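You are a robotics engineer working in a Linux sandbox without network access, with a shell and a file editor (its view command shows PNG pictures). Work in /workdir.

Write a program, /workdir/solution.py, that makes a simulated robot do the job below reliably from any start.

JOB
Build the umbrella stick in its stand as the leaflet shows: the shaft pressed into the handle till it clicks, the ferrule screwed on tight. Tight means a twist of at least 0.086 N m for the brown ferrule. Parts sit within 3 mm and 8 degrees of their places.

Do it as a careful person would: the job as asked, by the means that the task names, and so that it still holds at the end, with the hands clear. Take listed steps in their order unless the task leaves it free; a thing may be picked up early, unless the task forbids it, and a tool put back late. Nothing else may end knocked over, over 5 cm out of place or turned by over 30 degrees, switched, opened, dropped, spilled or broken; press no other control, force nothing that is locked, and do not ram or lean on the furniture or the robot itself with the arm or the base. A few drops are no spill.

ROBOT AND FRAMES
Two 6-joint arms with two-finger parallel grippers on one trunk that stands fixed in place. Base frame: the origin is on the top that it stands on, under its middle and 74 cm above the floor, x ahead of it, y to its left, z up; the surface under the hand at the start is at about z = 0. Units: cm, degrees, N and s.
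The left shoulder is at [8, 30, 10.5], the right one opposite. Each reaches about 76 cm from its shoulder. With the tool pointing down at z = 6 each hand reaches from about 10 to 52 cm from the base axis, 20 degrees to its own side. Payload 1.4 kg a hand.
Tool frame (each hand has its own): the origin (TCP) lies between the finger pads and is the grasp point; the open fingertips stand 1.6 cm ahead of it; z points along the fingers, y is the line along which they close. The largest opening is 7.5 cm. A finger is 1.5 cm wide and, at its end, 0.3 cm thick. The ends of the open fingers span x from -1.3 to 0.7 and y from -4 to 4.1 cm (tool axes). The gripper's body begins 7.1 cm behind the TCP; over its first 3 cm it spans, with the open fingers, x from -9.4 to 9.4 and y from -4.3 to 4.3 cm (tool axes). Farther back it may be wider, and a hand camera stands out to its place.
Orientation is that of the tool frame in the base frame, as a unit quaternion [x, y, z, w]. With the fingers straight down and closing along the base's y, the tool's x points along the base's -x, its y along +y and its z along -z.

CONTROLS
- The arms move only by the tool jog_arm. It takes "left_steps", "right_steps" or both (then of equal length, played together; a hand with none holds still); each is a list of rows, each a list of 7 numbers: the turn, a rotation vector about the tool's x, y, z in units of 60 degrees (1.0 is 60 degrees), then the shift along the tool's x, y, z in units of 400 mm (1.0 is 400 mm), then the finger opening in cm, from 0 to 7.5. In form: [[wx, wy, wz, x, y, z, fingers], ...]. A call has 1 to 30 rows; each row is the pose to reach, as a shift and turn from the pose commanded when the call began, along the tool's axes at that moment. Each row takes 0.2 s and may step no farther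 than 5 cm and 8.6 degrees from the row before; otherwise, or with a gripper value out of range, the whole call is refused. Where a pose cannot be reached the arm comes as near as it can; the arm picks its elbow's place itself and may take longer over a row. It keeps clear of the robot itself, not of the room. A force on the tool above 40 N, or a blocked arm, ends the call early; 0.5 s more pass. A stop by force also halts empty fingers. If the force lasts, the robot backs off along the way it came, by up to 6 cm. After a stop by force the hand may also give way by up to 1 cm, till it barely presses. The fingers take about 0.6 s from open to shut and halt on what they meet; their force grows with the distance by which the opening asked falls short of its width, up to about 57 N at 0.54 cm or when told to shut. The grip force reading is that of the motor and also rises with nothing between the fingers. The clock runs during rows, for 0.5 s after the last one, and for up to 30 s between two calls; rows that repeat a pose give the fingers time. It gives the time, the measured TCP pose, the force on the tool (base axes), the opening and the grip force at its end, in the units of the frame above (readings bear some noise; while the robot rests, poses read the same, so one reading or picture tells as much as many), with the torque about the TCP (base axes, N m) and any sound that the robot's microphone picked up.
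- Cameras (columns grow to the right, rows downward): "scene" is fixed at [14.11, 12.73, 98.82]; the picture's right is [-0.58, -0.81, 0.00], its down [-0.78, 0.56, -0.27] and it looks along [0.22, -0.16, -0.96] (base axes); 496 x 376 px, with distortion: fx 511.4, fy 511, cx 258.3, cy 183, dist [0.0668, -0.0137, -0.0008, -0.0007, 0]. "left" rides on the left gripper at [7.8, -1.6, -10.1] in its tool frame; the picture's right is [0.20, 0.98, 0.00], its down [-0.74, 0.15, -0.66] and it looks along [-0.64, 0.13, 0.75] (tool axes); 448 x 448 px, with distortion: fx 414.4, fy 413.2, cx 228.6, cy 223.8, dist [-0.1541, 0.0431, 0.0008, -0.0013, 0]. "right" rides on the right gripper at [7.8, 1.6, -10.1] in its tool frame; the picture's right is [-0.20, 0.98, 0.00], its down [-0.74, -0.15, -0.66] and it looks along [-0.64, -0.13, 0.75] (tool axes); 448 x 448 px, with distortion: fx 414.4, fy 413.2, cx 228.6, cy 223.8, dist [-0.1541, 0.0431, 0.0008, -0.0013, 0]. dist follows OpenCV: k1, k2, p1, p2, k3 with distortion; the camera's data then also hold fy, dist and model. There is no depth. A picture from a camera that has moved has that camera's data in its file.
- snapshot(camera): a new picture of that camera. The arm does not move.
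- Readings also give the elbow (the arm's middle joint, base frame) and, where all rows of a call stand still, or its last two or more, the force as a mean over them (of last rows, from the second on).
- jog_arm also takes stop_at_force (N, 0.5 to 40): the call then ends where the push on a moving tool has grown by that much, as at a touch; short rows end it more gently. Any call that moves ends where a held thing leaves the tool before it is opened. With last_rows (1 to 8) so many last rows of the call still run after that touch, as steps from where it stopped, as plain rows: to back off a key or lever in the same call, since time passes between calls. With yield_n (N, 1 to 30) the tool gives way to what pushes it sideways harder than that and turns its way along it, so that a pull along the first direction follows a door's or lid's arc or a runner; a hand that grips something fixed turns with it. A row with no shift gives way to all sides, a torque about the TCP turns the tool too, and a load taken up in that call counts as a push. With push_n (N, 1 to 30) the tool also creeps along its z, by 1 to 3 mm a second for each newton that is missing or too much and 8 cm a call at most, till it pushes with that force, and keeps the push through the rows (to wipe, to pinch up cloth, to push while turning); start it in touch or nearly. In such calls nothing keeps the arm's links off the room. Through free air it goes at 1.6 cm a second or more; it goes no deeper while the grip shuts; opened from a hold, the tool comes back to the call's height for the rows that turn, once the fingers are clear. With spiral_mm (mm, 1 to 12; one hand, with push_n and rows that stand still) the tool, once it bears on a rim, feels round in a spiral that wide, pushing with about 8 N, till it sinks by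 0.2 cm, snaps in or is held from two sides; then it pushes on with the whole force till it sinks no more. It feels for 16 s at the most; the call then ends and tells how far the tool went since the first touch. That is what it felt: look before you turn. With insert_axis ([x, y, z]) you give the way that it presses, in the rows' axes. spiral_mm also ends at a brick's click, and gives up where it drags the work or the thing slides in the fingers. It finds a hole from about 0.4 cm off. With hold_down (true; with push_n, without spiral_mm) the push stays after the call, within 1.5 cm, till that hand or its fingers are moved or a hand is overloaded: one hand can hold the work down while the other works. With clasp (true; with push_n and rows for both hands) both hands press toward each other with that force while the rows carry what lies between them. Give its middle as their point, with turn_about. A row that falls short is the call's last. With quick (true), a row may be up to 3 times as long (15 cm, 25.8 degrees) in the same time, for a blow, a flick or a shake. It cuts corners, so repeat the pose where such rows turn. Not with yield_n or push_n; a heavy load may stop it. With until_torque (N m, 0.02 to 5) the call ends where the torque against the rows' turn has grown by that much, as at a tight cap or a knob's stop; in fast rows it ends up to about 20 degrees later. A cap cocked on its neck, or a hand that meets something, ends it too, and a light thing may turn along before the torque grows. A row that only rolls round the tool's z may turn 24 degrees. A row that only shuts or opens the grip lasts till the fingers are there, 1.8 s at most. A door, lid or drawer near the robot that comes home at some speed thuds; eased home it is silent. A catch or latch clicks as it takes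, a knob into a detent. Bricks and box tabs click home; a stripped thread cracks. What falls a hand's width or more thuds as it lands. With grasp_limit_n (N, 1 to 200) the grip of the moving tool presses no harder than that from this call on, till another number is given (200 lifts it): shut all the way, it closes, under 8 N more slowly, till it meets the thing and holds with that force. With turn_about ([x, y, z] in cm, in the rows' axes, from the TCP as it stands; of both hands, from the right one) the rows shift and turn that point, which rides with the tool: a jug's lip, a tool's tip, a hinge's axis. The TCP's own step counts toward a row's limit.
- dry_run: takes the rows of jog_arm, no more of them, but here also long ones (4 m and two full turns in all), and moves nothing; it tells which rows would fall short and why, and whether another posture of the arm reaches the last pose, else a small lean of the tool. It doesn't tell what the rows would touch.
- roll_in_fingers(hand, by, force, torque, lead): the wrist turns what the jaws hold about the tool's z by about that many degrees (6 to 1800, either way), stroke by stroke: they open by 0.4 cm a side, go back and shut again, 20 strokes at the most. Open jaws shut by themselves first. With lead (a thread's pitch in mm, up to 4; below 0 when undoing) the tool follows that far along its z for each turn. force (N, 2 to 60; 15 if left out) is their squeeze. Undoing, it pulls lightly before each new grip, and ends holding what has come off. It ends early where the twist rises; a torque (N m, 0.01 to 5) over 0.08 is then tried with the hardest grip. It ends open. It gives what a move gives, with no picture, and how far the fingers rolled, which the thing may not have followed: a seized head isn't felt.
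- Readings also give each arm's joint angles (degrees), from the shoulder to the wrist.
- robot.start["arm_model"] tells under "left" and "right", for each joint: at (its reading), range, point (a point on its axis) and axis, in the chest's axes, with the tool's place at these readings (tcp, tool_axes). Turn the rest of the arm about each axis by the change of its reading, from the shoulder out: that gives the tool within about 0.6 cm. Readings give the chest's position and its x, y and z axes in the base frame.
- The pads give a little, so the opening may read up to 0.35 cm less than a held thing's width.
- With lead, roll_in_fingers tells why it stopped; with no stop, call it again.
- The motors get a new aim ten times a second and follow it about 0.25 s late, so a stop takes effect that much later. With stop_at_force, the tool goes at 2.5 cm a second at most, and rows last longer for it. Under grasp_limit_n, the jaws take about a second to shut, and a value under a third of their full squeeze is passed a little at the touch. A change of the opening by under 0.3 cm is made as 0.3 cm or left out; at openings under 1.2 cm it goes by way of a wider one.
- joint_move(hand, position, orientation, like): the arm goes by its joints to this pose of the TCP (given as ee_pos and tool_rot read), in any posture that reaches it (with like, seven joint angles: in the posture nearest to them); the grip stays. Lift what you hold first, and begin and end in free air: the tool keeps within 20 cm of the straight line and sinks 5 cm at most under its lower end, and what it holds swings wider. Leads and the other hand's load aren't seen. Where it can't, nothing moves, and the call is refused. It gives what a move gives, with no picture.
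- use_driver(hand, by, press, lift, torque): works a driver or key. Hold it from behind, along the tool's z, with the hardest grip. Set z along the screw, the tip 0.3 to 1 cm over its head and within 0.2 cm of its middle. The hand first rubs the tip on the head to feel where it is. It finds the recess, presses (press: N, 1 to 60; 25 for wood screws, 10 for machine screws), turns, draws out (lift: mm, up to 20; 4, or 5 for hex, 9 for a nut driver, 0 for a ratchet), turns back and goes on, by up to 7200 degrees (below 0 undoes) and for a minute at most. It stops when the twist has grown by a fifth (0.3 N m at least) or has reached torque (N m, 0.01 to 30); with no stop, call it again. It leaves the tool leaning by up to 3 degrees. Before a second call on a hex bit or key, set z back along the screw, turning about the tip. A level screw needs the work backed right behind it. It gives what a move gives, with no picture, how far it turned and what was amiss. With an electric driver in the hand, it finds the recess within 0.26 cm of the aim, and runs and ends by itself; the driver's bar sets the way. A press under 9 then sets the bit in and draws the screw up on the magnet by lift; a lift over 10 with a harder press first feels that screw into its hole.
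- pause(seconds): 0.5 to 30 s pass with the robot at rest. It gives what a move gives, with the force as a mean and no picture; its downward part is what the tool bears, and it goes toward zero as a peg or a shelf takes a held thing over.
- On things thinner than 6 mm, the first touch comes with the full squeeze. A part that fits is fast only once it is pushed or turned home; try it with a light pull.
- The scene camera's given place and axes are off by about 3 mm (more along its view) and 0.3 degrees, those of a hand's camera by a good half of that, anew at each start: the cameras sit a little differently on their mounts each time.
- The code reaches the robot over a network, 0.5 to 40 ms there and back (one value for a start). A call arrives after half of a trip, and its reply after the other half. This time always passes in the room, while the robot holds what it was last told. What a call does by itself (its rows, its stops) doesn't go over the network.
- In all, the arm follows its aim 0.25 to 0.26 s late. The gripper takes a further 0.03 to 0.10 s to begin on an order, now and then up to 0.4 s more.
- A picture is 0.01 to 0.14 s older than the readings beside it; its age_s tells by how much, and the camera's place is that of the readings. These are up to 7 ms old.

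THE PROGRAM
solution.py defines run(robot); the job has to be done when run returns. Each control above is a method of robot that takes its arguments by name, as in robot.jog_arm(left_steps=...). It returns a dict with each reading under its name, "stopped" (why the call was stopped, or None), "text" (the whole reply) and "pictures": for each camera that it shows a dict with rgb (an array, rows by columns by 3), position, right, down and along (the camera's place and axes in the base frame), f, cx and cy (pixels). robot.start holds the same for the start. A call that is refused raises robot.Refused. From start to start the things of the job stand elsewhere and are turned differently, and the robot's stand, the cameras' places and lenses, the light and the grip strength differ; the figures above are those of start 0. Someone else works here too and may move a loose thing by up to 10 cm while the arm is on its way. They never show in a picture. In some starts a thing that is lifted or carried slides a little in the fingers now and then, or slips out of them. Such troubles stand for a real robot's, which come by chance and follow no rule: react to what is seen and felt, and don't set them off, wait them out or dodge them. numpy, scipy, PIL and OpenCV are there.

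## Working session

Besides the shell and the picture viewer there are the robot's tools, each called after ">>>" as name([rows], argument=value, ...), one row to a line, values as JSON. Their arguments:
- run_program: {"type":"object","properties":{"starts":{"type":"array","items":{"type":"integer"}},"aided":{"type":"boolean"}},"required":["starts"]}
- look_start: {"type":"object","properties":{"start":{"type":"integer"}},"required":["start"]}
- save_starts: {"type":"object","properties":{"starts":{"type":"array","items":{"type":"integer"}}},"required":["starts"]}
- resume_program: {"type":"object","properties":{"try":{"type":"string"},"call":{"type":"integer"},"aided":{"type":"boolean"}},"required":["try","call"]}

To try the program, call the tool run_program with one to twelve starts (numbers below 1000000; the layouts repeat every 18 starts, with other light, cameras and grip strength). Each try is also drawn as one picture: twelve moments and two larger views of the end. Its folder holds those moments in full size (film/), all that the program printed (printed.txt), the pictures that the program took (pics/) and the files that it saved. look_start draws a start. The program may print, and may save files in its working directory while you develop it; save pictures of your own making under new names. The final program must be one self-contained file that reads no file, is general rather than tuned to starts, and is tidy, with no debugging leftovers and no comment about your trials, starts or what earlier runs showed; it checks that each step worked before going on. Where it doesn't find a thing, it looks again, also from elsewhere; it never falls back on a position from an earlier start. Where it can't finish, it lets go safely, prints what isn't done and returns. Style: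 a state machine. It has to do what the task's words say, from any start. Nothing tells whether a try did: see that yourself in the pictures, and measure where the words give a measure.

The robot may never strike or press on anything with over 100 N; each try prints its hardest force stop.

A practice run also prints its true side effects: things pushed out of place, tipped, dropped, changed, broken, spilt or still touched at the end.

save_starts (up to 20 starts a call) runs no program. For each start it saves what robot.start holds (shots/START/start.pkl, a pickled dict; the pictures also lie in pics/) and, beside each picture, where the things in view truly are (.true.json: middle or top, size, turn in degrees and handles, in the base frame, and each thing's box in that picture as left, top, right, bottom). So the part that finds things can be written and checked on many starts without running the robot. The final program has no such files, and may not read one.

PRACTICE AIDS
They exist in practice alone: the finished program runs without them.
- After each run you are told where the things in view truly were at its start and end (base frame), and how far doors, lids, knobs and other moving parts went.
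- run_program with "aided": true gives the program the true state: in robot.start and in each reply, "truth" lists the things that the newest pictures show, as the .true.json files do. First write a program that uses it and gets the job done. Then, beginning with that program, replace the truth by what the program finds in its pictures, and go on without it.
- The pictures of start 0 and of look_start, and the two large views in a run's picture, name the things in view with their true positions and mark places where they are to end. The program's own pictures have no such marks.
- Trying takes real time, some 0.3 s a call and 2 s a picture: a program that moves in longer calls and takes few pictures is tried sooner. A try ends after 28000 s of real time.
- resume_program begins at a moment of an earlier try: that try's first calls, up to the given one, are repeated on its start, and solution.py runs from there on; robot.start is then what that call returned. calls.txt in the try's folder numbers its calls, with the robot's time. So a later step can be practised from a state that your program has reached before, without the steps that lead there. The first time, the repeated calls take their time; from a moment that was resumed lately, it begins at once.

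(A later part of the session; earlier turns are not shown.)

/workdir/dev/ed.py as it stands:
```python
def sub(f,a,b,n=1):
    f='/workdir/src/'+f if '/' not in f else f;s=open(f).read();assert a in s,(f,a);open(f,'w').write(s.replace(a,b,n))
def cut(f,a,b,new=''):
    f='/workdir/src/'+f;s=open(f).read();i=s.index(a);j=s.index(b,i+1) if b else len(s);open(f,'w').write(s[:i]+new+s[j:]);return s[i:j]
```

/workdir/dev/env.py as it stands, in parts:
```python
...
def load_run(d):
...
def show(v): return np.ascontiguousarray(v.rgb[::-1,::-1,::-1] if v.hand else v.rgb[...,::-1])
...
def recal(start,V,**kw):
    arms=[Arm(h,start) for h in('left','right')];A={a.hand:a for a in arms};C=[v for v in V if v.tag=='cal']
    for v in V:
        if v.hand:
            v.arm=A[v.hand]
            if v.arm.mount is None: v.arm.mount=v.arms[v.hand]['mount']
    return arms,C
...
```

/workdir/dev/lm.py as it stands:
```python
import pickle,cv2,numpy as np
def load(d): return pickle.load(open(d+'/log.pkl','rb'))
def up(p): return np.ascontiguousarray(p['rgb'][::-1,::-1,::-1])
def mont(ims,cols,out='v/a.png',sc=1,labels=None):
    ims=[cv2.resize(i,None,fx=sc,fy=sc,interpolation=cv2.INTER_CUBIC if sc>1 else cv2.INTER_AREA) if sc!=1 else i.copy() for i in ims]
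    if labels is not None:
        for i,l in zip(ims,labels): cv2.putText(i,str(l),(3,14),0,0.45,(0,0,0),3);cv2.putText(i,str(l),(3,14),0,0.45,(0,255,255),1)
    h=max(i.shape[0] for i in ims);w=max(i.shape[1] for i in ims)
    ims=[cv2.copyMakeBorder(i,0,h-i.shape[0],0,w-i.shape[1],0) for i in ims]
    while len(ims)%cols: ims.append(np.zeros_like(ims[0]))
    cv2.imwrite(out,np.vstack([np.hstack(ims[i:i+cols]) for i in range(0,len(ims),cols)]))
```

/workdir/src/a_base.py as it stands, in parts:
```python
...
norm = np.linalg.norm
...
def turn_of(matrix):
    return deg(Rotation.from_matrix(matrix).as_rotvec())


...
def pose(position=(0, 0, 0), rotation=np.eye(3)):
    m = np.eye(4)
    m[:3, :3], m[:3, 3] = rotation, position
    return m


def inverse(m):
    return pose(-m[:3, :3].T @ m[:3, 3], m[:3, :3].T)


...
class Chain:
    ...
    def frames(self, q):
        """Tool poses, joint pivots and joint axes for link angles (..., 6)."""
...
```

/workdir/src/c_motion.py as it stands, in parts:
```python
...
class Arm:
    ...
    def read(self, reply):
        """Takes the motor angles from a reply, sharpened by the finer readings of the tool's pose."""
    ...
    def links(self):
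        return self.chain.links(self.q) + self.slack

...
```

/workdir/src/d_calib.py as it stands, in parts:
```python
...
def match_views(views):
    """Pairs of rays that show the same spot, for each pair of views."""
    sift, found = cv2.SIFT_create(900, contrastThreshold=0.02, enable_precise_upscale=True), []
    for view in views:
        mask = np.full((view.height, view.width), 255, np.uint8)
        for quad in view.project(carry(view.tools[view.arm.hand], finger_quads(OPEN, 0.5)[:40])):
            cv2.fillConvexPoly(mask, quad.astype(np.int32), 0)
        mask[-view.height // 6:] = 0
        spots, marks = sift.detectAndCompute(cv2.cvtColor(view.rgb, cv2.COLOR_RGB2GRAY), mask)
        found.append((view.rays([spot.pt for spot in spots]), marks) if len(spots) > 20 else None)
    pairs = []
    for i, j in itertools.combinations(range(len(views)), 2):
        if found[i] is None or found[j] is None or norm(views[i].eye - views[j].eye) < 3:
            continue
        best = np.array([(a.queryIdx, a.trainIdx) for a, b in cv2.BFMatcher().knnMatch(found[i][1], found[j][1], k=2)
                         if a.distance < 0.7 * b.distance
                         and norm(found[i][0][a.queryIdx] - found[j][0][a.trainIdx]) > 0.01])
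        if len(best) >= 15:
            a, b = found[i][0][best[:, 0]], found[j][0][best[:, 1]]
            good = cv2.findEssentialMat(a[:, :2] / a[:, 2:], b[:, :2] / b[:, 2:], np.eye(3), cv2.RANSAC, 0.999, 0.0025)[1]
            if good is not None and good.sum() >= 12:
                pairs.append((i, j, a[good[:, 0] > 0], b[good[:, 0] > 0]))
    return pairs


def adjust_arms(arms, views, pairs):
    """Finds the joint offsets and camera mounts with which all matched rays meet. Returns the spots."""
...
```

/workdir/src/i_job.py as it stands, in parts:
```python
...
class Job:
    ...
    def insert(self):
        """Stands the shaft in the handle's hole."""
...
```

```bash
cd /workdir; sed -n 110,160p dev/env.py; head -40 runs/033_start367/printed.txt | cut -c1-260
```

```text
    rig=Rig(R);b=Bench(rig);rig.wall=X.get('wall')
    for k,(n,p) in X.get('things',{}).items(): b.note(k,Thing(n,p))
    b.views=[v for v in V if v.hand];b.scenes=[v for v in V if not v.hand]
    for v in b.scenes:
        for a in rig.arms: a.q=v.arms[a.hand]['q']
        v.balls=[b.covering(a,a.q) for a in rig.arms]
    return b,V,X

def resurvey(d):
    """offline: calibration and finding on the stored pictures"""
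    s,V,X=load_run(d)
    class R: start=s
    rig=Rig(R);b=Bench(rig);A={a.hand:a for a in rig.arms};b.scenes=[v for v in V if not v.hand and v.tag=='']
    for v in b.scenes:
        v.pose=v.given
        for a in rig.arms: a.q=v.arms[a.hand]['q']
        v.balls=[b.covering(a,a.q) for a in rig.arms]
    H=[v for v in V if v.hand and v.tag in('cal','look')]
    for v in H: v.arm=A[v.hand]
    b.find_fixtures();b.views=[v for v in H if v.tag=='cal'];b.park=lambda *a:None;b.vantage=lambda *a,**k:(0,None);b.look=lambda *a,**k:False
    G['calibration_tour']=lambda *a:[];b.calibrate();later=[v for v in H if v.tag!='cal'];repose(rig.arms,later)
    for v in later: v.tint=rig.tints[v.hand]
    b.views+=later;return b,V,X
def report(b,T):
    N=[n for n in NAMES if n in b.things and NAMES[n] in T];P=np.array([T[NAMES[n]]['centre'] for n in N]);Q=np.array([middle_of(b.things[n]) for n in N]);g=norm(P-Q,axis=1)<3.5
    M=procr(Q[g],P[g]);print('RESULT frame',turn_of(M[:3,:3]),*['%s %s %d/%d'%(n[:4],(10*(carry(M,q)-p)).round().astype(int),angle_between(b.things[n].place[:3,2],UP),T[NAMES[n]]['tilt']) for n,p,q in zip(N,P,Q)],'MISSING',[n for n in NAMES if n not in b.things])
class _U(pickle.Unpickler):
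    def find_class(s,m,n): return G[n] if n in G and m.split('.')[0] not in('numpy','collections','builtins','copyreg') else super().find_class(m,n)
def load_job(d,pat='PICK_handle'):
    """job at a checkpoint, with the survey's pictures posed as the run had them"""
    s,V,X=load_run(d);f=sorted(glob.glob(glob.glob(f'/workdir/runs/{d}*')[0]+f'/ck_*{pat}*'))[0];job=_U(open(f,'rb')).load()[0];rig,b=job.rig,job.bench;A={a.hand:a for a in rig.arms}
    W=[v for v in V if v.call<=rig.calls]
    for v in W:
        v.arm=A.get(v.hand);v.tint=rig.tints[v.hand or 'scene']
    repose(rig.arms,W);b.views=[v for v in W if v.hand];b.scenes=[v for v in W if not v.hand];q=[a.q for a in rig.arms]
    for v in b.scenes:
        v.pose=rig.scene_error@v.given
        for a in rig.arms: a.q=v.arms[a.hand]['q']
        v.balls=[b.covering(a,a.q) for a in rig.arms]
    for a,x in zip(rig.arms,q): a.q=x
    for t in b.things.values(): t.shape=SHAPES[t.name]
    rig.__dict__.setdefault("leeway", 0.0)
    b.__dict__.setdefault("misses", collections.defaultdict(list))
    return job,s,V,X
Handle: it is not where it was seen.
Handle: it is not where it was seen.
Notch: the cameras lost sight of the stick.
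Notch: it does not go over the tip.
Notch: it is not where it was seen.
Washer: a straight move is out of reach.
Washer: it sits in the fingers so that it cannot be brought to the stand.
Washer: a move ended early: stopped in row 10 (left hand): the held thing left the tool; the commanded pose is now the measured one.
Washer: it slipped out of the fingers.
Washer: it is not to be seen on the stand.
Washer: the fingers did not close on it.
Washer: the fingers did not close on it.
Washer: the fingers did not close on it.
Not done: the washer is not on the stick; the rosette is not on the stick; the cap is not on the stick; the ferrule is not on the stick.
```

```bash
cd /workdir; ls runs/033_start367 | head -30; cat dev/lg.sh; head -14 runs/033_start367/log.txt 2>/dev/null | cut -c1-300
cat > dev/t_bundle.py <<'E'
import sys;sys.path.insert(0,'/workdir/dev')
from env import *
d=sys.argv[1]
s,V,X=load_run(d)
arms,C=recal(s,V)
print(len(C),[ (v.index,v.hand) for v in C])
pairs=match_views(C)
spots=adjust_arms(arms,C,pairs)
for a in arms:
    b=a.mount@inverse(a.nominal_mount);print(a.hand,a.chain.offset,b[:3,3],turn_of(b[:3,:3]))
for i,j,a,b in pairs:
    A,B,base=a@C[i].pose[:3,:3].T,b@C[j].pose[:3,:3].T,C[j].eye-C[i].eye
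    across,ta,tb=np.cross(A,B),np.cross(A,np.cross(B,base)),np.cross(B,np.cross(base,A))
    miss=across@base*C[i].focal[0]/np.sqrt((ta**2+tb**2).sum(1))
    print(i,j,len(a),np.median(abs(miss)).round(2),end=' | ')
E
OMP_NUM_THREADS=1 python dev/t_bundle.py 033_start367 | head -30
```

```text
calls.txt
ck_0008_SURVEY_None.pkl
ck_0127_NEXT_None.pkl
ck_0127_PICK_handle.pkl
ck_0139_SET_ASIDE_handle.pkl
ck_0148_NEXT_handle.pkl
ck_0148_PICK_handle.pkl
ck_0154_RECOVER_handle.pkl
ck_0157_FIND_handle.pkl
ck_0166_PICK_handle.pkl
ck_0179_SET_ASIDE_handle.pkl
ck_0188_NEXT_handle.pkl
ck_0188_PICK_handle.pkl
ck_0194_RECOVER_handle.pkl
ck_0197_FIND_handle.pkl
ck_0206_PICK_handle.pkl
ck_0228_SEAT_handle.pkl
ck_0265_CHECK_handle.pkl
ck_0267_NEXT_handle.pkl
ck_0267_PICK_shaft.pkl
ck_0282_INSERT_shaft.pkl
ck_0305_PRESS_shaft.pkl
ck_0327_CHECK_shaft.pkl
ck_0329_NEXT_shaft.pkl
ck_0329_PICK_cup.pkl
ck_0350_THREAD_cup.pkl
ck_0395_CHECK_cup.pkl
ck_0397_NEXT_cup.pkl
ck_0397_PICK_spring.pkl
ck_0411_THREAD_spring.pkl
#!/bin/bash
# lg.sh RUN [from-pattern] [n] : compact log
d=$(ls -d /workdir/runs/$1* | head -1)
cut -c1-250 $d/log.txt | grep -v -e hints -e verify | sed -n "/${2:-WAKE}/,\$p" | head -${3:-80} | sed -e 's/  */ /g' -e 's/\[ /[/g' -e 's/ \]/]/g'
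[0 0s] == WAKE None
[8 17s] fixture stand 0.92 [34.5   4.75  0.  ] 0 2
[8 17s] fixture board 1 0.9 [ 26.45 -10.98   0.  ] 12 2
[8 17s] fixture board 2 0.78 [33.71 22.56  0.  ] 165 2
[8 17s] == SURVEY None
[53 104s] calibrated 22 8492 [array([ 2.77,  1.37, -4.28, -1.86, -0.64,  0.88]), array([-2.85,  0.3 , -1.  ,  3.18,  1.98,  1.98])] [-0.68 -0.77  0.  ] [array([35.98,  2.82]), array([ 26.37, -12.66]), array([35.4 , 20.48])]
[53 104s] holder [0.51 0.31 0.29 0.29]
[53 104s] holder [42.53 21.05  0.9 ] 0.55 [ 0.23 -0.23  0.  ]
[53 104s] hints handle [(0.6, array([36., 14.]))]
[53 104s]   verify handle [36.27 13.95  2.4 ] 2 0.63 [36.35 13.8   2.21] [0.3  0.95 0.03]
[53 104s] hole 1 51.413105629890296 0.06068921
[53 104s] hints rosette [(0.88, array([30., 26.])), (0.35, array([ 26., -39.])), (0.34, array([ 38., -34.])), (0.32, array([ 30., -39.]))]
[56 125s]   verify rosette [30.28 25.51  2.05] 2 0.73 [30.24 25.27  2.04] [0. 0. 1.]
[56 125s] hints washer [(0.86, array([32., -9.])), (0.23, array([ 37., -27.])), (0.23, array([ 29., -32.])), (0.16, array([ 42., -28.]))]
0 []Traceback (most recent call last):
  File "/workdir/dev/t_bundle.py", line 8, in <module>
    spots=adjust_arms(arms,C,pairs)
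  File "/workdir/src/d_calib.py", line 60, in adjust_arms
    return np.vstack(spots)
           ~~~~~~~~~^^^^^^^
    return _nx.concatenate(arrs, 0, dtype=dtype, casting=casting)
           ~~~~~~~~~~~~~~~^^^^^^^^^^^^^^^^^^^^^^^^^^^^^^^^^^^^^^^
ValueError: need at least one array to concatenate
```

```bash
cd /workdir; cat > dev/t_bundle.py <<'E'
import sys;sys.path.insert(0,'/workdir/dev')
from env import *
def cal(d):
    s,V,X=load_run(d)
    log=open(glob.glob(f'/workdir/runs/{d}*')[0]+'/log.txt').read().split('\n')
    l=[x for x in log if 'calibrated' in x][-1];call=int(l[1:].split()[0]);n=int(l.split()[3])
    arms,_=recal(s,V);C=[v for v in V if v.hand and v.call<=call][-n:]
    return arms,C
if __name__=='__main__':
    arms,C=cal(sys.argv[1])
    print(len(C),[ (v.index,v.hand[0]) for v in C])
    pairs=match_views(C)
    spots=adjust_arms(arms,C,pairs)
    for a in arms:
        b=a.mount@inverse(a.nominal_mount);print(a.hand,a.chain.offset,b[:3,3],turn_of(b[:3,:3]))
    for i,j,a,b in pairs:
        A,B,base=a@C[i].pose[:3,:3].T,b@C[j].pose[:3,:3].T,C[j].eye-C[i].eye
        across,ta,tb=np.cross(A,B),np.cross(A,np.cross(B,base)),np.cross(B,np.cross(base,A))
        miss=across@base*C[i].focal[0]/np.sqrt((ta**2+tb**2).sum(1))
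        print(i,j,len(a),np.median(abs(miss)).round(2),end=' | ')
    print()
    for i,v in enumerate(C):
        ch=v.arm.chain;t0=ch.frames(ch.links(v.motors)+v.slack)[0];t=v.tools[v.hand]
        print(i,v.hand,t[:3,3],(t-t0)[:3,3],turn_of(t0[:3,:3].T@t[:3,:3]),v.slack)
    mont([show(v) for v in C],6) 
E
OMP_NUM_THREADS=1 python dev/t_bundle.py 033_start367 | head -40; grep -n "def mont" -A12 dev/lm.py | head -20
```

```text
22 [(2, 'l'), (3, 'l'), (4, 'l'), (5, 'l'), (6, 'l'), (7, 'l'), (8, 'l'), (9, 'l'), (10, 'l'), (11, 'l'), (12, 'l'), (13, 'r'), (14, 'r'), (15, 'r'), (16, 'r'), (17, 'r'), (18, 'r'), (19, 'r'), (20, 'r'), (21, 'r'), (22, 'r'), (23, 'r')]
left [ 2.77  1.37 -4.28 -1.86 -0.64  0.88] [ 0.21 -0.66  0.83] [-0.59 -0.09  0.15]
right [-2.85  0.3  -1.    3.18  1.98  1.98] [ 0.01 -0.33  0.06] [-0.02 -0.27  0.07]
0 1 188 0.23 | 0 2 112 0.25 | 0 3 119 0.14 | 0 4 84 0.39 | 0 5 143 0.18 | 0 6 60 0.44 | 0 7 68 0.36 | 0 8 18 5.31 | 0 10 70 0.2 | 0 11 81 0.18 | 0 12 77 0.21 | 0 13 44 0.2 | 0 14 171 0.3 | 0 15 120 0.24 | 0 16 66 0.24 | 0 17 113 0.23 | 0 18 86 0.43 | 0 19 35 0.55 | 0 20 45 0.35 | 1 2 216 0.15 | 1 3 93 0.36 | 1 4 48 0.49 | 1 6 20 0.28 | 1 7 38 0.43 | 1 8 56 32.73 | 1 10 21 0.89 | 1 11 49 0.21 | 1 12 78 0.3 | 1 13 85 0.23 | 1 14 136 0.18 | 1 15 101 0.12 | 1 16 36 0.24 | 1 17 79 0.24 | 1 18 121 0.24 | 1 20 13 0.17 | 2 3 73 0.48 | 2 4 36 0.22 | 2 5 139 0.15 | 2 6 12 64.87 | 2 7 29 0.48 | 2 8 59 169.94 | 2 11 56 0.19 | 2 12 66 0.21 | 2 14 129 0.19 | 2 15 123 0.17 | 2 16 62 0.15 | 2 17 57 0.19 | 2 18 172 0.15 | 3 4 117 0.2 | 3 5 136 0.32 | 3 6 76 0.16 | 3 7 106 0.28 | 3 8 55 65.77 | 3 9 12 895.9 | 3 10 38 0.29 | 3 11 122 0.16 | 3 12 154 0.19 | 3 13 123 0.2 | 3 14 161 0.22 | 3 15 157 0.17 | 3 16 118 0.17 | 3 17 170 0.22 | 3 18 59 0.24 | 3 19 21 199.66 |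 3 20 43 0.34 | 4 5 50 0.73 | 4 6 74 0.3 | 4 7 93 0.63 | 4 8 79 0.74 | 4 10 48 0.34 | 4 11 64 0.32 | 4 12 77 0.21 | 4 13 43 0.37 | 4 14 116 0.33 | 4 15 110 0.21 | 4 16 96 0.39 | 4 17 96 0.21 | 4 18 35 0.16 | 4 19 39 0.31 | 4 20 27 0.25 | 5 6 36 0.56 | 5 7 70 0.46 | 5 8 66 20.9 | 5 10 28 0.72 | 5 11 60 0.17 | 5 12 88 0.23 | 5 13 105 0.24 | 5 14 102 0.2 | 5 15 91 0.13 | 5 16 40 0.29 | 5 17 81 0.22 | 5 18 104 0.21 | 5 19 12 96.32 | 5 20 15 0.4 | 6 7 28 0.26 | 6 8 16 19.19 | 6 10 38 0.3 | 6 11 34 0.25 | 6 12 30 0.25 | 6 14 59 0.18 | 6 15 48 0.18 | 6 16 49 0.24 | 6 17 56 0.19 | 6 18 27 0.29 | 6 19 20 0.14 | 6 20 32 0.2 | 7 8 70 0.21 | 7 9 14 22.92 | 7 10 25 0.32 | 7 11 42 0.19 | 7 12 94 0.24 | 7 13 57 0.84 | 7 14 69 0.53 | 7 15 85 0.29 | 7 16 52 0.2 | 7 17 61 0.36 | 7 18 19 0.4 | 8 17 14 9.63 | 10 11 44 0.17 | 10 12 18 0.31 | 10 13 12 0.77 | 10 14 40 0.18 | 10 15 33 0.27 | 10 16 36 0.19 | 10 17 37 0.27 | 10 19 20 0.24 | 10 20 23 0.26 | 11 12 130 0.14 | 11 13 54 0.12 | 11 14 144 0.14 | 11 15 161 0.14 | 11 16 143 0.11 | 11 17 163 0.15 | 11 18 57 0.21 | 11 19 33 0.23 | 11 20 62 0.13 | 12 13 122 0.21 | 12 14 99 0.15 | 12 15 180 0.17 | 12 16 128 0.11 | 12 17 116 0.18 | 12 18 71 0.17 | 12 19 31 31.49 | 12 20 20 0.32 | 13 14 61 0.14 | 13 15 80 0.14 | 13 16 61 0.17 | 13 17 90 0.19 | 13 18 60 0.13 | 13 19 16 270.83 | 13 20 13 69.72 | 14 15 255 0.11 | 14 16 141 0.13 | 14 17 174 0.1 | 14 18 152 0.14 | 14 19 52 0.18 | 14 20 46 0.14 | 15 16 172 0.13 | 15 17 164 0.13 | 15 18 137 0.11 | 15 19 19 0.35 | 15 20 32 0.14 | 16 17 129 0.17 | 16 18 84 0.17 | 16 19 41 0.27 | 16 20 48 0.28 | 17 18 65 0.14 | 17 19 30 0.13 | 17 20 36 0.19 | 18 19 18 0.33 | 18 20 25 0.32 | 19 20 27 0.3 | 19 21 19 0.2 | 
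0 left [31.17 18.08 28.96] [ 0.07  0.06 -0.02] [-0.15  0.03 -0.02] [-0.16 -0.05 -0.04  0.06  0.08  0.1 ]
1 left [40.95 13.72 28.48] [ 0.07  0.2  -0.07] [-0.31  0.04 -0.15] [ 0.16 -0.05  0.04  0.06 -0.08 -0.1 ]
2 left [41.55  0.9  28.6 ] [ 0.02  0.01 -0.02] [-0.01  0.04 -0.07] [-0.16 -0.05  0.04 -0.06 -0.08 -0.1 ]
3 left [32.65 -5.9  27.49] [ 0.12  0.07 -0.07] [-0.15  0.05 -0.1 ] [-0.16  0.05 -0.04  0.06  0.08 -0.1 ]
4 left [36.16  3.64 16.12] [ 0.29  0.25 -0.02] [-0.26  0.04 -0.1 ] [ 0.16 -0.05 -0.04 -0.06 -0.08  0.1 ]
5 left [40.67  9.55 27.47] [ 0.09  0.19 -0.12] [-0.32  0.09 -0.14] [ 0.16  0.05 -0.04  0.06  0.08  0.1 ]
6 left [27.24  0.14 16.06] [ 0.21  0.19 -0.07] [-0.25  0.12 -0.57] [-0.16 -0.05  0.04 -0.06 -0.08 -0.1 ]
7 left [37.91 -3.21 19.43] [ 0.3   0.35 -0.03] [-0.45  0.22 -0.26] [ 0.16  0.05 -0.04  0.06  0.08  0.1 ]
8 left [29.31  3.12 13.99] [-1.11 -1.17  0.27] [ 0.56 -0.56  1.97] [ 0.16 -0.05  0.04 -0.06  0.08 -0.1 ]
9 left [22.04 -3.21 15.58] [ 0.  0. -0.] [ 0.    0.01 -0.01] [-0.16  0.05 -0.04  0.06  0.08  0.1 ]
10 left [24.86 30.65 13.71] [0.02 0.02 0.02] [-0.07 -0.02  0.  ] [ 0.16  0.05 -0.04  0.06  0.08  0.1 ]
11 right [ 29.86 -21.88  26.2 ] [ 0.02 -0.06 -0.  ] [0.09 0.01 0.18] [-0.16 -0.05 -0.04  0.06  0.08  0.1 ]
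12 right [ 40.22 -18.41  25.53] [ 0.05 -0.07  0.07] [ 0.02 -0.16  0.25] [ 0.16 -0.05  0.04  0.06 -0.08 -0.1 ]
13 right [42.78 -7.04 27.07] [-0.01  0.07  0.03] [-0.12 -0.05  0.06] [-0.16 -0.05  0.04 -0.06 -0.08 -0.1 ]
14 right [34.48  0.71 25.68] [-0.13  0.13 -0.03] [-0.15  0.08 -0.29] [-0.16  0.05 -0.04  0.06  0.08 -0.1 ]
15 right [36.5  -9.54 22.92] [ 0.   -0.02 -0.  ] [ 0.05  0.03 -0.08] [ 0.16  0.05 -0.04 -0.06 -0.08  0.1 ]
16 right [ 40.54 -14.08  16.85] [ 0.01 -0.02  0.02] [-0.   -0.04  0.05] [ 0.16  0.05 -0.04  0.06  0.08  0.1 ]
17 right [28.05 -5.28 23.09] [-0.04 -0.01 -0.04] [ 0.08  0.09 -0.11] [-0.16 -0.05  0.04 -0.06 -0.08 -0.1 ]
18 right [38.95 -2.14 24.58] [-0.04  0.02  0.06] [-0.01 -0.08 -0.19] [ 0.16  0.05 -0.04  0.06  0.08  0.1 ]
19 right [32.74 -0.78 14.36] [ 0.   -0.01 -0.01] [0.   0.02 0.01] [-0.16 -0.05  0.04 -0.06  0.08 -0.1 ]
20 right [ 18.16 -19.6   15.64] [ 0.03 -0.05 -0.01] [0.12 0.05 0.15] [ 0.16  0.05 -0.04  0.06 -0.08 -0.1 ]
21 right [29.7   6.11 11.56] [-0.04  0.02 -0.01] [-0.03  0.03 -0.05] [-0.16 -0.05  0.04 -0.06  0.08  0.1 ]
4:def mont(ims,cols,out='v/a.png',sc=1,labels=None):
5-    ims=[cv2.resize(i,None,fx=sc,fy=sc,interpolation=cv2.INTER_CUBIC if sc>1 else cv2.INTER_AREA) if sc!=1 else i.copy() for i in ims]
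6-    if labels is not None:
7-        for i,l in zip(ims,labels): cv2.putText(i,str(l),(3,14),0,0.45,(0,0,0),3);cv2.putText(i,str(l),(3,14),0,0.45,(0,255,255),1)
8-    h=max(i.shape[0] for i in ims);w=max(i.shape[1] for i in ims)
9-    ims=[cv2.copyMakeBorder(i,0,h-i.shape[0],0,w-i.shape[1],0) for i in ims]
10-    while len(ims)%cols: ims.append(np.zeros_like(ims[0]))
11-    cv2.imwrite(out,np.vstack([np.hstack(ims[i:i+cols]) for i in range(0,len(ims),cols)]))
```

View /workdir/v/a.png

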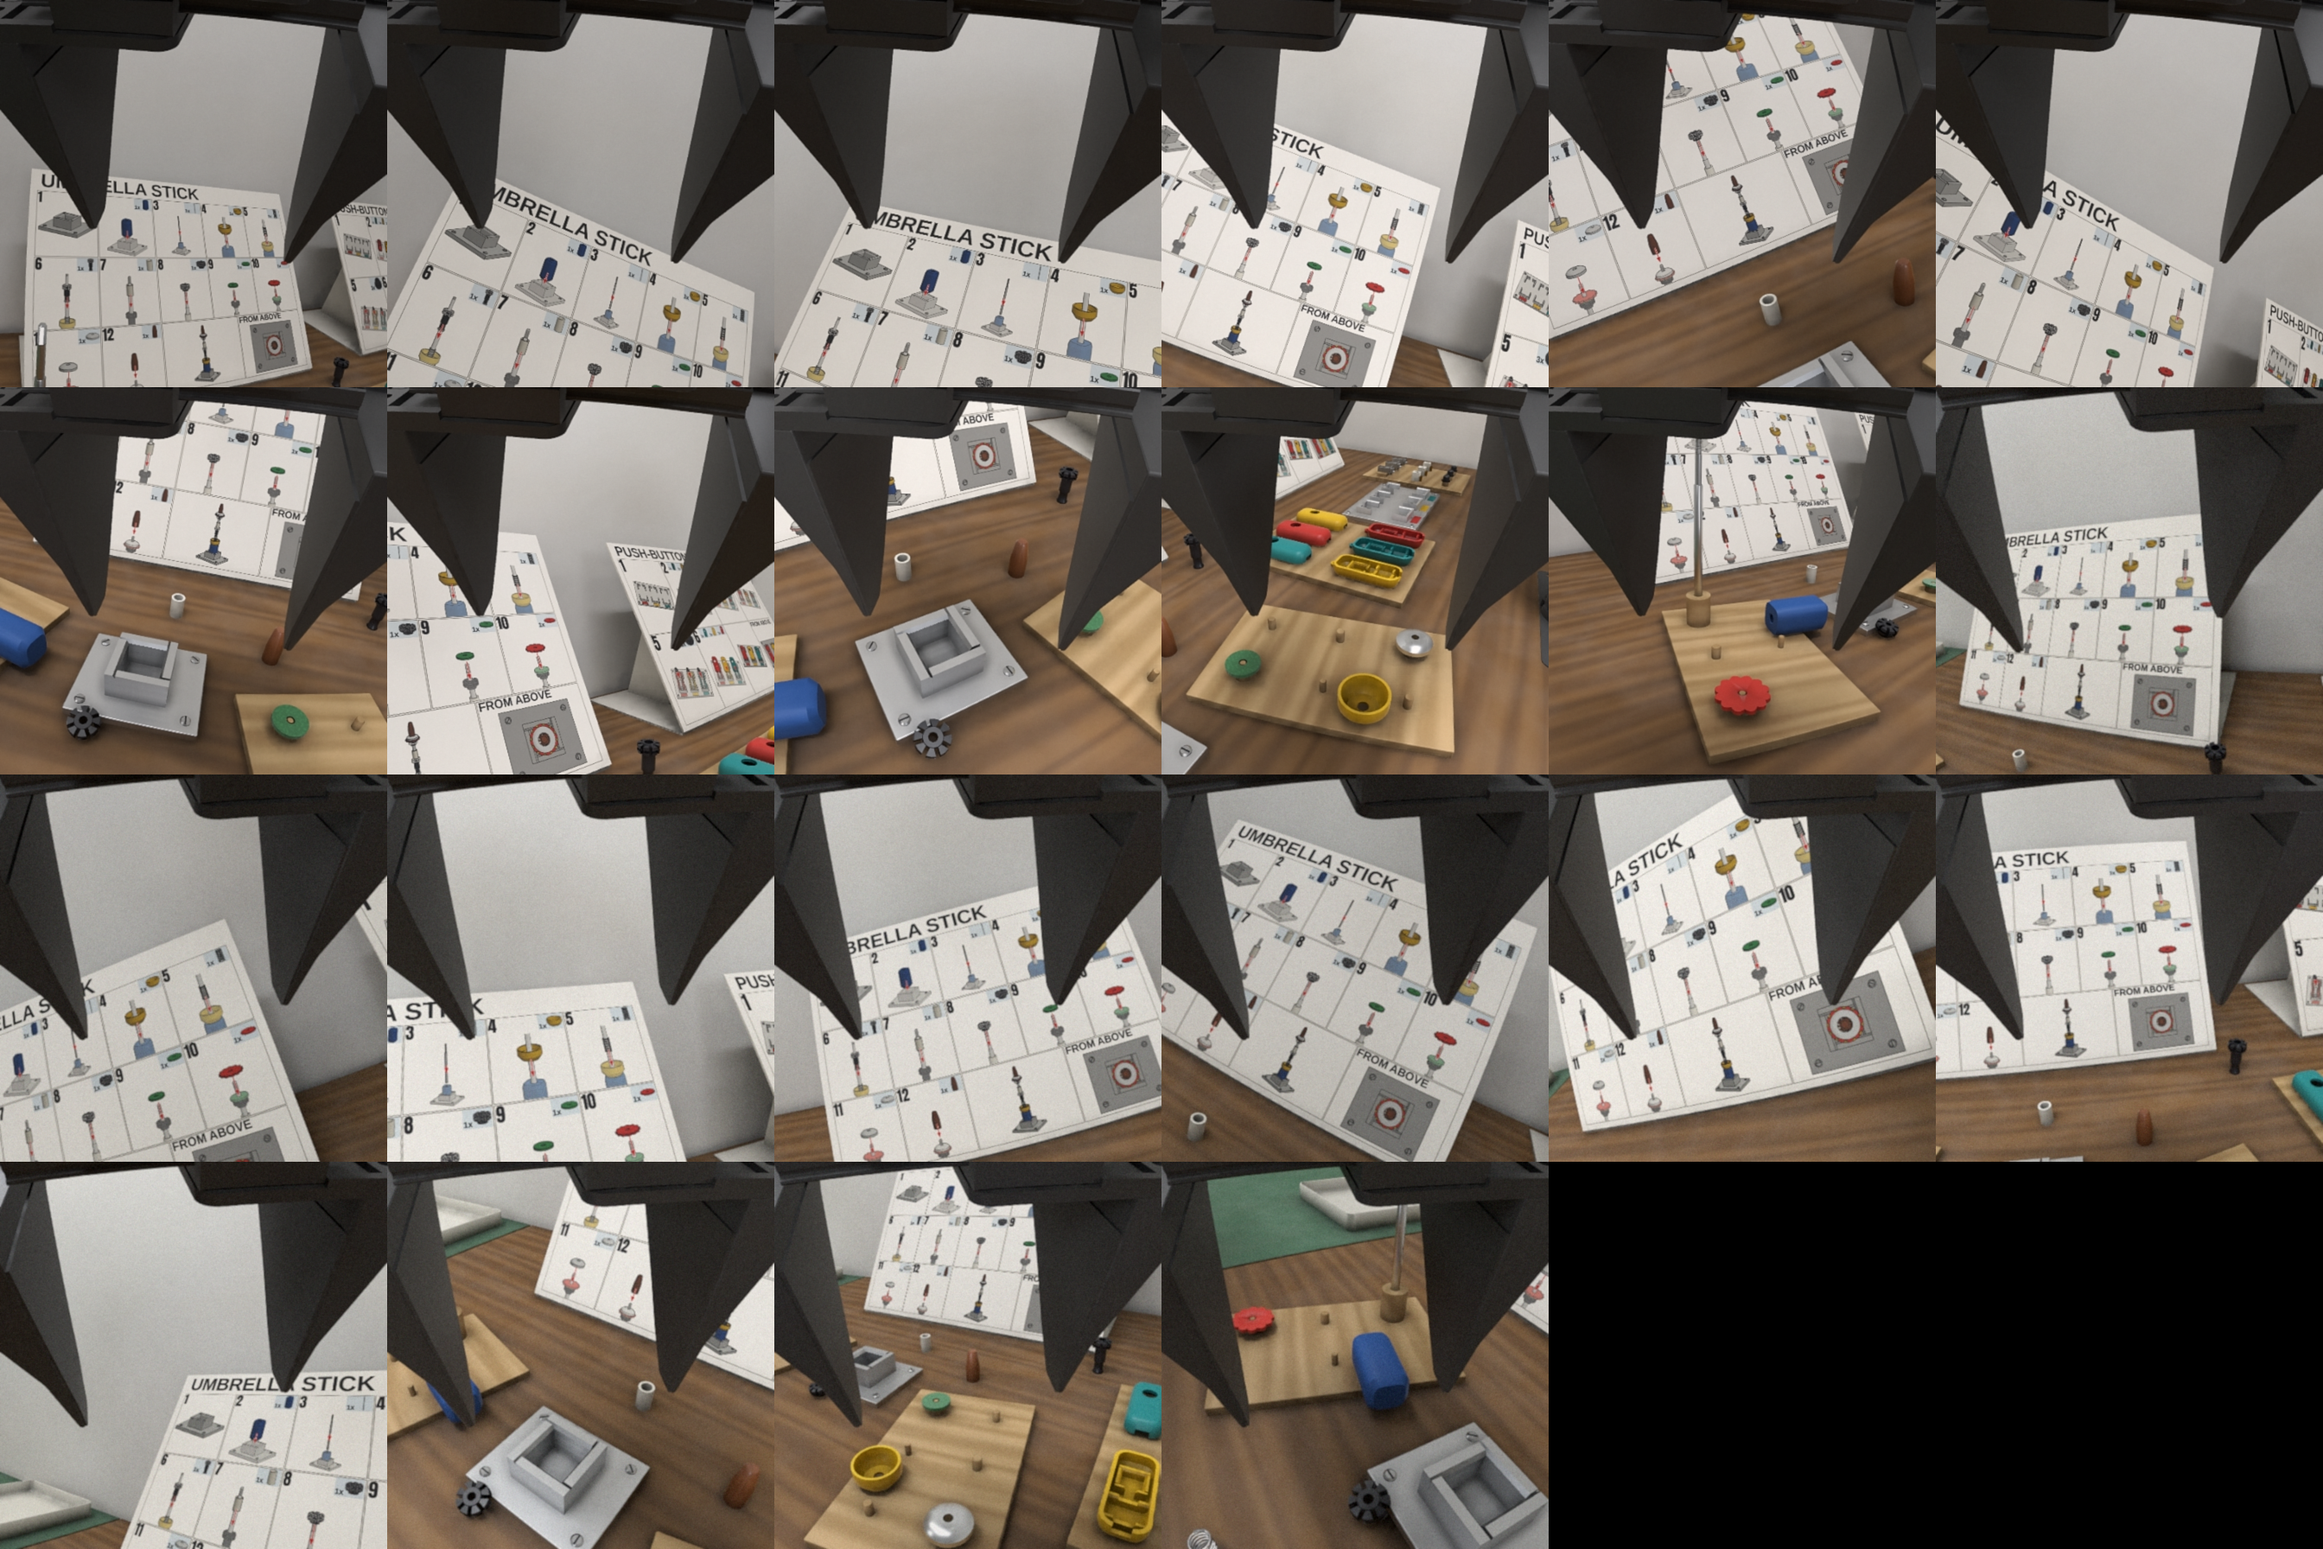

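```bash
cd /workdir; cat > dev/t_b2.py <<'E'
from t_bundle import *
arms,C=cal('033_start367')
for i,j,a,b in match_views(C):
    u=len(np.unique(b.round(4),axis=0))
    if u<.6*len(b): print(i,j,len(b),u,end=' | ')
E
cd dev; OMP_NUM_THREADS=1 python t_b2.py | head
```

```text
0 8 18 9 | 1 8 56 3 | 1 20 13 7 | 2 6 12 7 | 2 8 59 2 | 3 8 55 6 | 3 9 12 4 | 3 20 43 23 | 4 8 79 2 | 5 8 66 4 | 5 19 12 6 | 6 8 16 6 | 7 8 70 11 | 7 9 14 5 | 
```

```bash
cd /workdir; cp src/d_calib.py /tmp/d_calib_old.py; python - <<'E'
import sys;sys.path.insert(0,'dev')
from ed import *
sub('d_calib.py','''        if len(best) >= 15:
            a, b =''','''        best = best[np.bincount(best[:, 1])[best[:, 1]] == 1] if len(best) else best
        if len(best) >= 15:
            a, b =''')
E
cat > dev/t_b3.py <<'E'
from t_bundle import *
from multiprocessing import Pool
import env
new=match_views
O=dict(G);exec(open('/tmp/d_calib_old.py').read(),O);old=O['match_views']
def one(d):
    d=os.path.basename(d);out=[]
    for m in (old,new):
        arms,C=cal(d);P=m(C);spots=adjust_arms(arms,C,P)
        jit=max(norm((v.tools[v.hand]-v.arm.chain.frames(v.arm.chain.links(v.motors)+v.slack)[0])[:3,3]) for v in C)
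        out.append((len(spots),jit,*[(a.mount@inverse(a.nominal_mount))[:3,3] for a in arms],*[a.chain.offset for a in arms]))
    return d,out
if __name__=='__main__':
    runs=sorted(sum((glob.glob(f'/workdir/runs/{p}*') for p in sys.argv[1:]),[]))
    for d,(o,n) in Pool(2).map(one,runs,1):
        print(d,o[0],n[0],'jit %.2f %.2f'%(o[1],n[1]),'mount %.2f %.2f -> %.2f %.2f'%(norm(o[2]),norm(o[3]),norm(n[2]),norm(n[3])),'change %.2f %.2f'%(norm(o[2]-n[2]),norm(o[3]-n[3])))
E
cd dev; time OMP_NUM_THREADS=1 python t_b3.py 031 033 | head -40
```

```text
031_start352 8197 7471 jit 0.07 0.07 mount 0.30 0.22 -> 0.33 0.21 change 0.03 0.02
031_start353 4470 4020 jit 0.06 0.05 mount 0.09 0.20 -> 0.13 0.21 change 0.04 0.02
031_start354 5192 4769 jit 0.15 0.15 mount 0.34 0.29 -> 0.36 0.27 change 0.04 0.02
031_start355 8431 7465 jit 0.07 0.06 mount 0.30 0.11 -> 0.27 0.11 change 0.05 0.01
031_start356 6444 5879 jit 0.08 0.08 mount 0.41 0.36 -> 0.41 0.35 change 0.02 0.02
031_start357 5869 5250 jit 0.07 0.08 mount 0.19 0.21 -> 0.19 0.20 change 0.03 0.06
031_start358 8157 7434 jit 0.05 0.05 mount 0.29 0.27 -> 0.28 0.27 change 0.02 0.03
031_start359 8355 7480 jit 0.23 0.22 mount 0.20 0.35 -> 0.21 0.38 change 0.02 0.05
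031_start360 8343 7550 jit 0.19 0.18 mount 0.14 0.30 -> 0.18 0.30 change 0.07 0.02
031_start361 6583 5903 jit 0.06 0.06 mount 0.28 0.28 -> 0.27 0.26 change 0.02 0.03
031_start362 6569 6074 jit 1.01 0.10 mount 0.58 0.30 -> 0.13 0.32 change 0.49 0.04
031_start363 9994 8878 jit 0.10 0.10 mount 0.20 0.26 -> 0.22 0.20 change 0.02 0.06
033_start364 7956 7212 jit 0.06 0.07 mount 0.26 0.22 -> 0.24 0.24 change 0.03 0.02
033_start365 6310 5714 jit 0.06 0.06 mount 0.35 0.22 -> 0.35 0.22 change 0.01 0.01
033_start366 7979 7200 jit 0.12 0.10 mount 0.34 0.24 -> 0.24 0.23 change 0.22 0.02
033_start367 8492 8264 jit 1.64 0.14 mount 1.08 0.34 -> 0.12 0.32 change 0.98 0.07
033_start368 9563 8592 jit 0.11 0.11 mount 0.40 0.21 -> 0.39 0.20 change 0.01 0.02
033_start369 6209 5752 jit 1.80 0.08 mount 0.29 0.50 -> 0.26 0.05 change 0.08 0.45
033_start370 6774 6127 jit 0.20 0.20 mount 0.25 0.52 -> 0.24 0.50 change 0.10 0.08
033_start371 6675 5922 jit 0.09 0.09 mount 0.34 0.34 -> 0.33 0.35 change 0.02 0.01
033_start372 5836 5255 jit 0.11 0.11 mount 0.20 0.12 -> 0.20 0.11 change 0.01 0.01
033_start373 6836 6114 jit 0.08 0.08 mount 0.17 0.09 -> 0.19 0.09 change 0.01 0.01
033_start374 9402 8343 jit 0.09 0.09 mount 0.31 0.20 -> 0.33 0.17 change 0.03 0.04
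033_start390 8473 7413 jit 0.10 0.10 mount 0.13 0.15 -> 0.14 0.16 change 0.02 0.05
real	3m10.715s
user	5m47.432s
sys	0m5.939s
```

```bash
cd /workdir; cat runs/033_start364/printed.txt | head; head -14 runs/033_start364/log.txt | cut -c1-260; echo; cat runs/033_start390/printed.txt | head; grep -c . runs/033_start390/log.txt; grep "==" runs/033_start390/log.txt | awk '{printf "%s %s %s|",$2,$4,$5}' | head -c 1500
```

```text
Survey: the hands' cameras do not agree with the picture from above.
Ferrule: twist 0.14 N m.
The umbrella stick is built.
[0 0s] == WAKE None
[8 17s] fixture stand 0.96 [34.   4.5  0. ] 0 2
[8 17s] fixture board 1 0.93 [ 34.25 -10.25   0.  ] 0 2
[8 17s] fixture board 2 0.85 [40.14 22.31  0.  ] 174 2
[8 17s] == SURVEY None
[53 102s] calibrated 22 5862 [array([ 0.9 , -2.09,  0.02,  1.57, -0.  ,  1.05]), array([ 0.52, -0.99, -1.29,  3.74,  0.62, -3.41])] [0.45 0.   0.  ] [array([33.94,  4.64]), array([ 34.12, -11.06]), array([39.82, 21.86])]
[53 102s] TROUBLE the hands' cameras do not agree with the picture from above 
[53 102s] == RECOVER None
[55 120s] == WAKE None
[59 123s] fixture stand 0.96 [34.   4.5  0. ] 0 2
[109 213s] fixture stand 0.94 [34.25  3.75  0.  ] 0 10
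[109 213s] fixture board 1 0.93 [ 34.   -10.25   0.  ] 0 2
[109 213s] fixture board 1 0.91 [ 34.25 -11.     0.  ] 0 10
[109 213s] fixture board 2 0.85 [40.14 22.31  0.  ] 174 2

Ferrule: twist 0.14 N m.
The umbrella stick is built.
506
0s] WAKE None|104s] SURVEY None|697s] NEXT None|697s] PICK handle|727s] SEAT handle|752s] CHECK handle|752s] NEXT handle|752s] PICK shaft|782s] INSERT shaft|805s] PRESS shaft|849s] CHECK shaft|849s] NEXT shaft|849s] PICK cup|877s] THREAD cup|926s] CHECK cup|926s] NEXT cup|926s] FIND spring|1228s] PICK spring|1252s] THREAD spring|1315s] CHECK spring|1315s] NEXT spring|1315s] PICK runner|1339s] THREAD runner|1385s] CHECK runner|1385s] NEXT runner|1385s] PICK sleeve|1412s] THREAD sleeve|1454s] CHECK sleeve|1454s] NEXT sleeve|1454s] PICK notch|1478s] THREAD notch|1541s] CHECK notch|1541s] NEXT notch|1541s] PICK washer|1563s] THREAD washer|1613s] CHECK washer|1613s] NEXT washer|1613s] PICK rosette|1636s] THREAD rosette|1670s] CHECK rosette|1670s] NEXT rosette|1670s] PICK cap|1694s] THREAD cap|1721s] CHECK cap|1721s] NEXT cap|1721s] PICK ferrule|1745s] THREAD ferrule|1765s] SCREW ferrule|2084s] CHECK ferrule|2084s] NEXT ferrule|2084s] FINISH ferrule|
```

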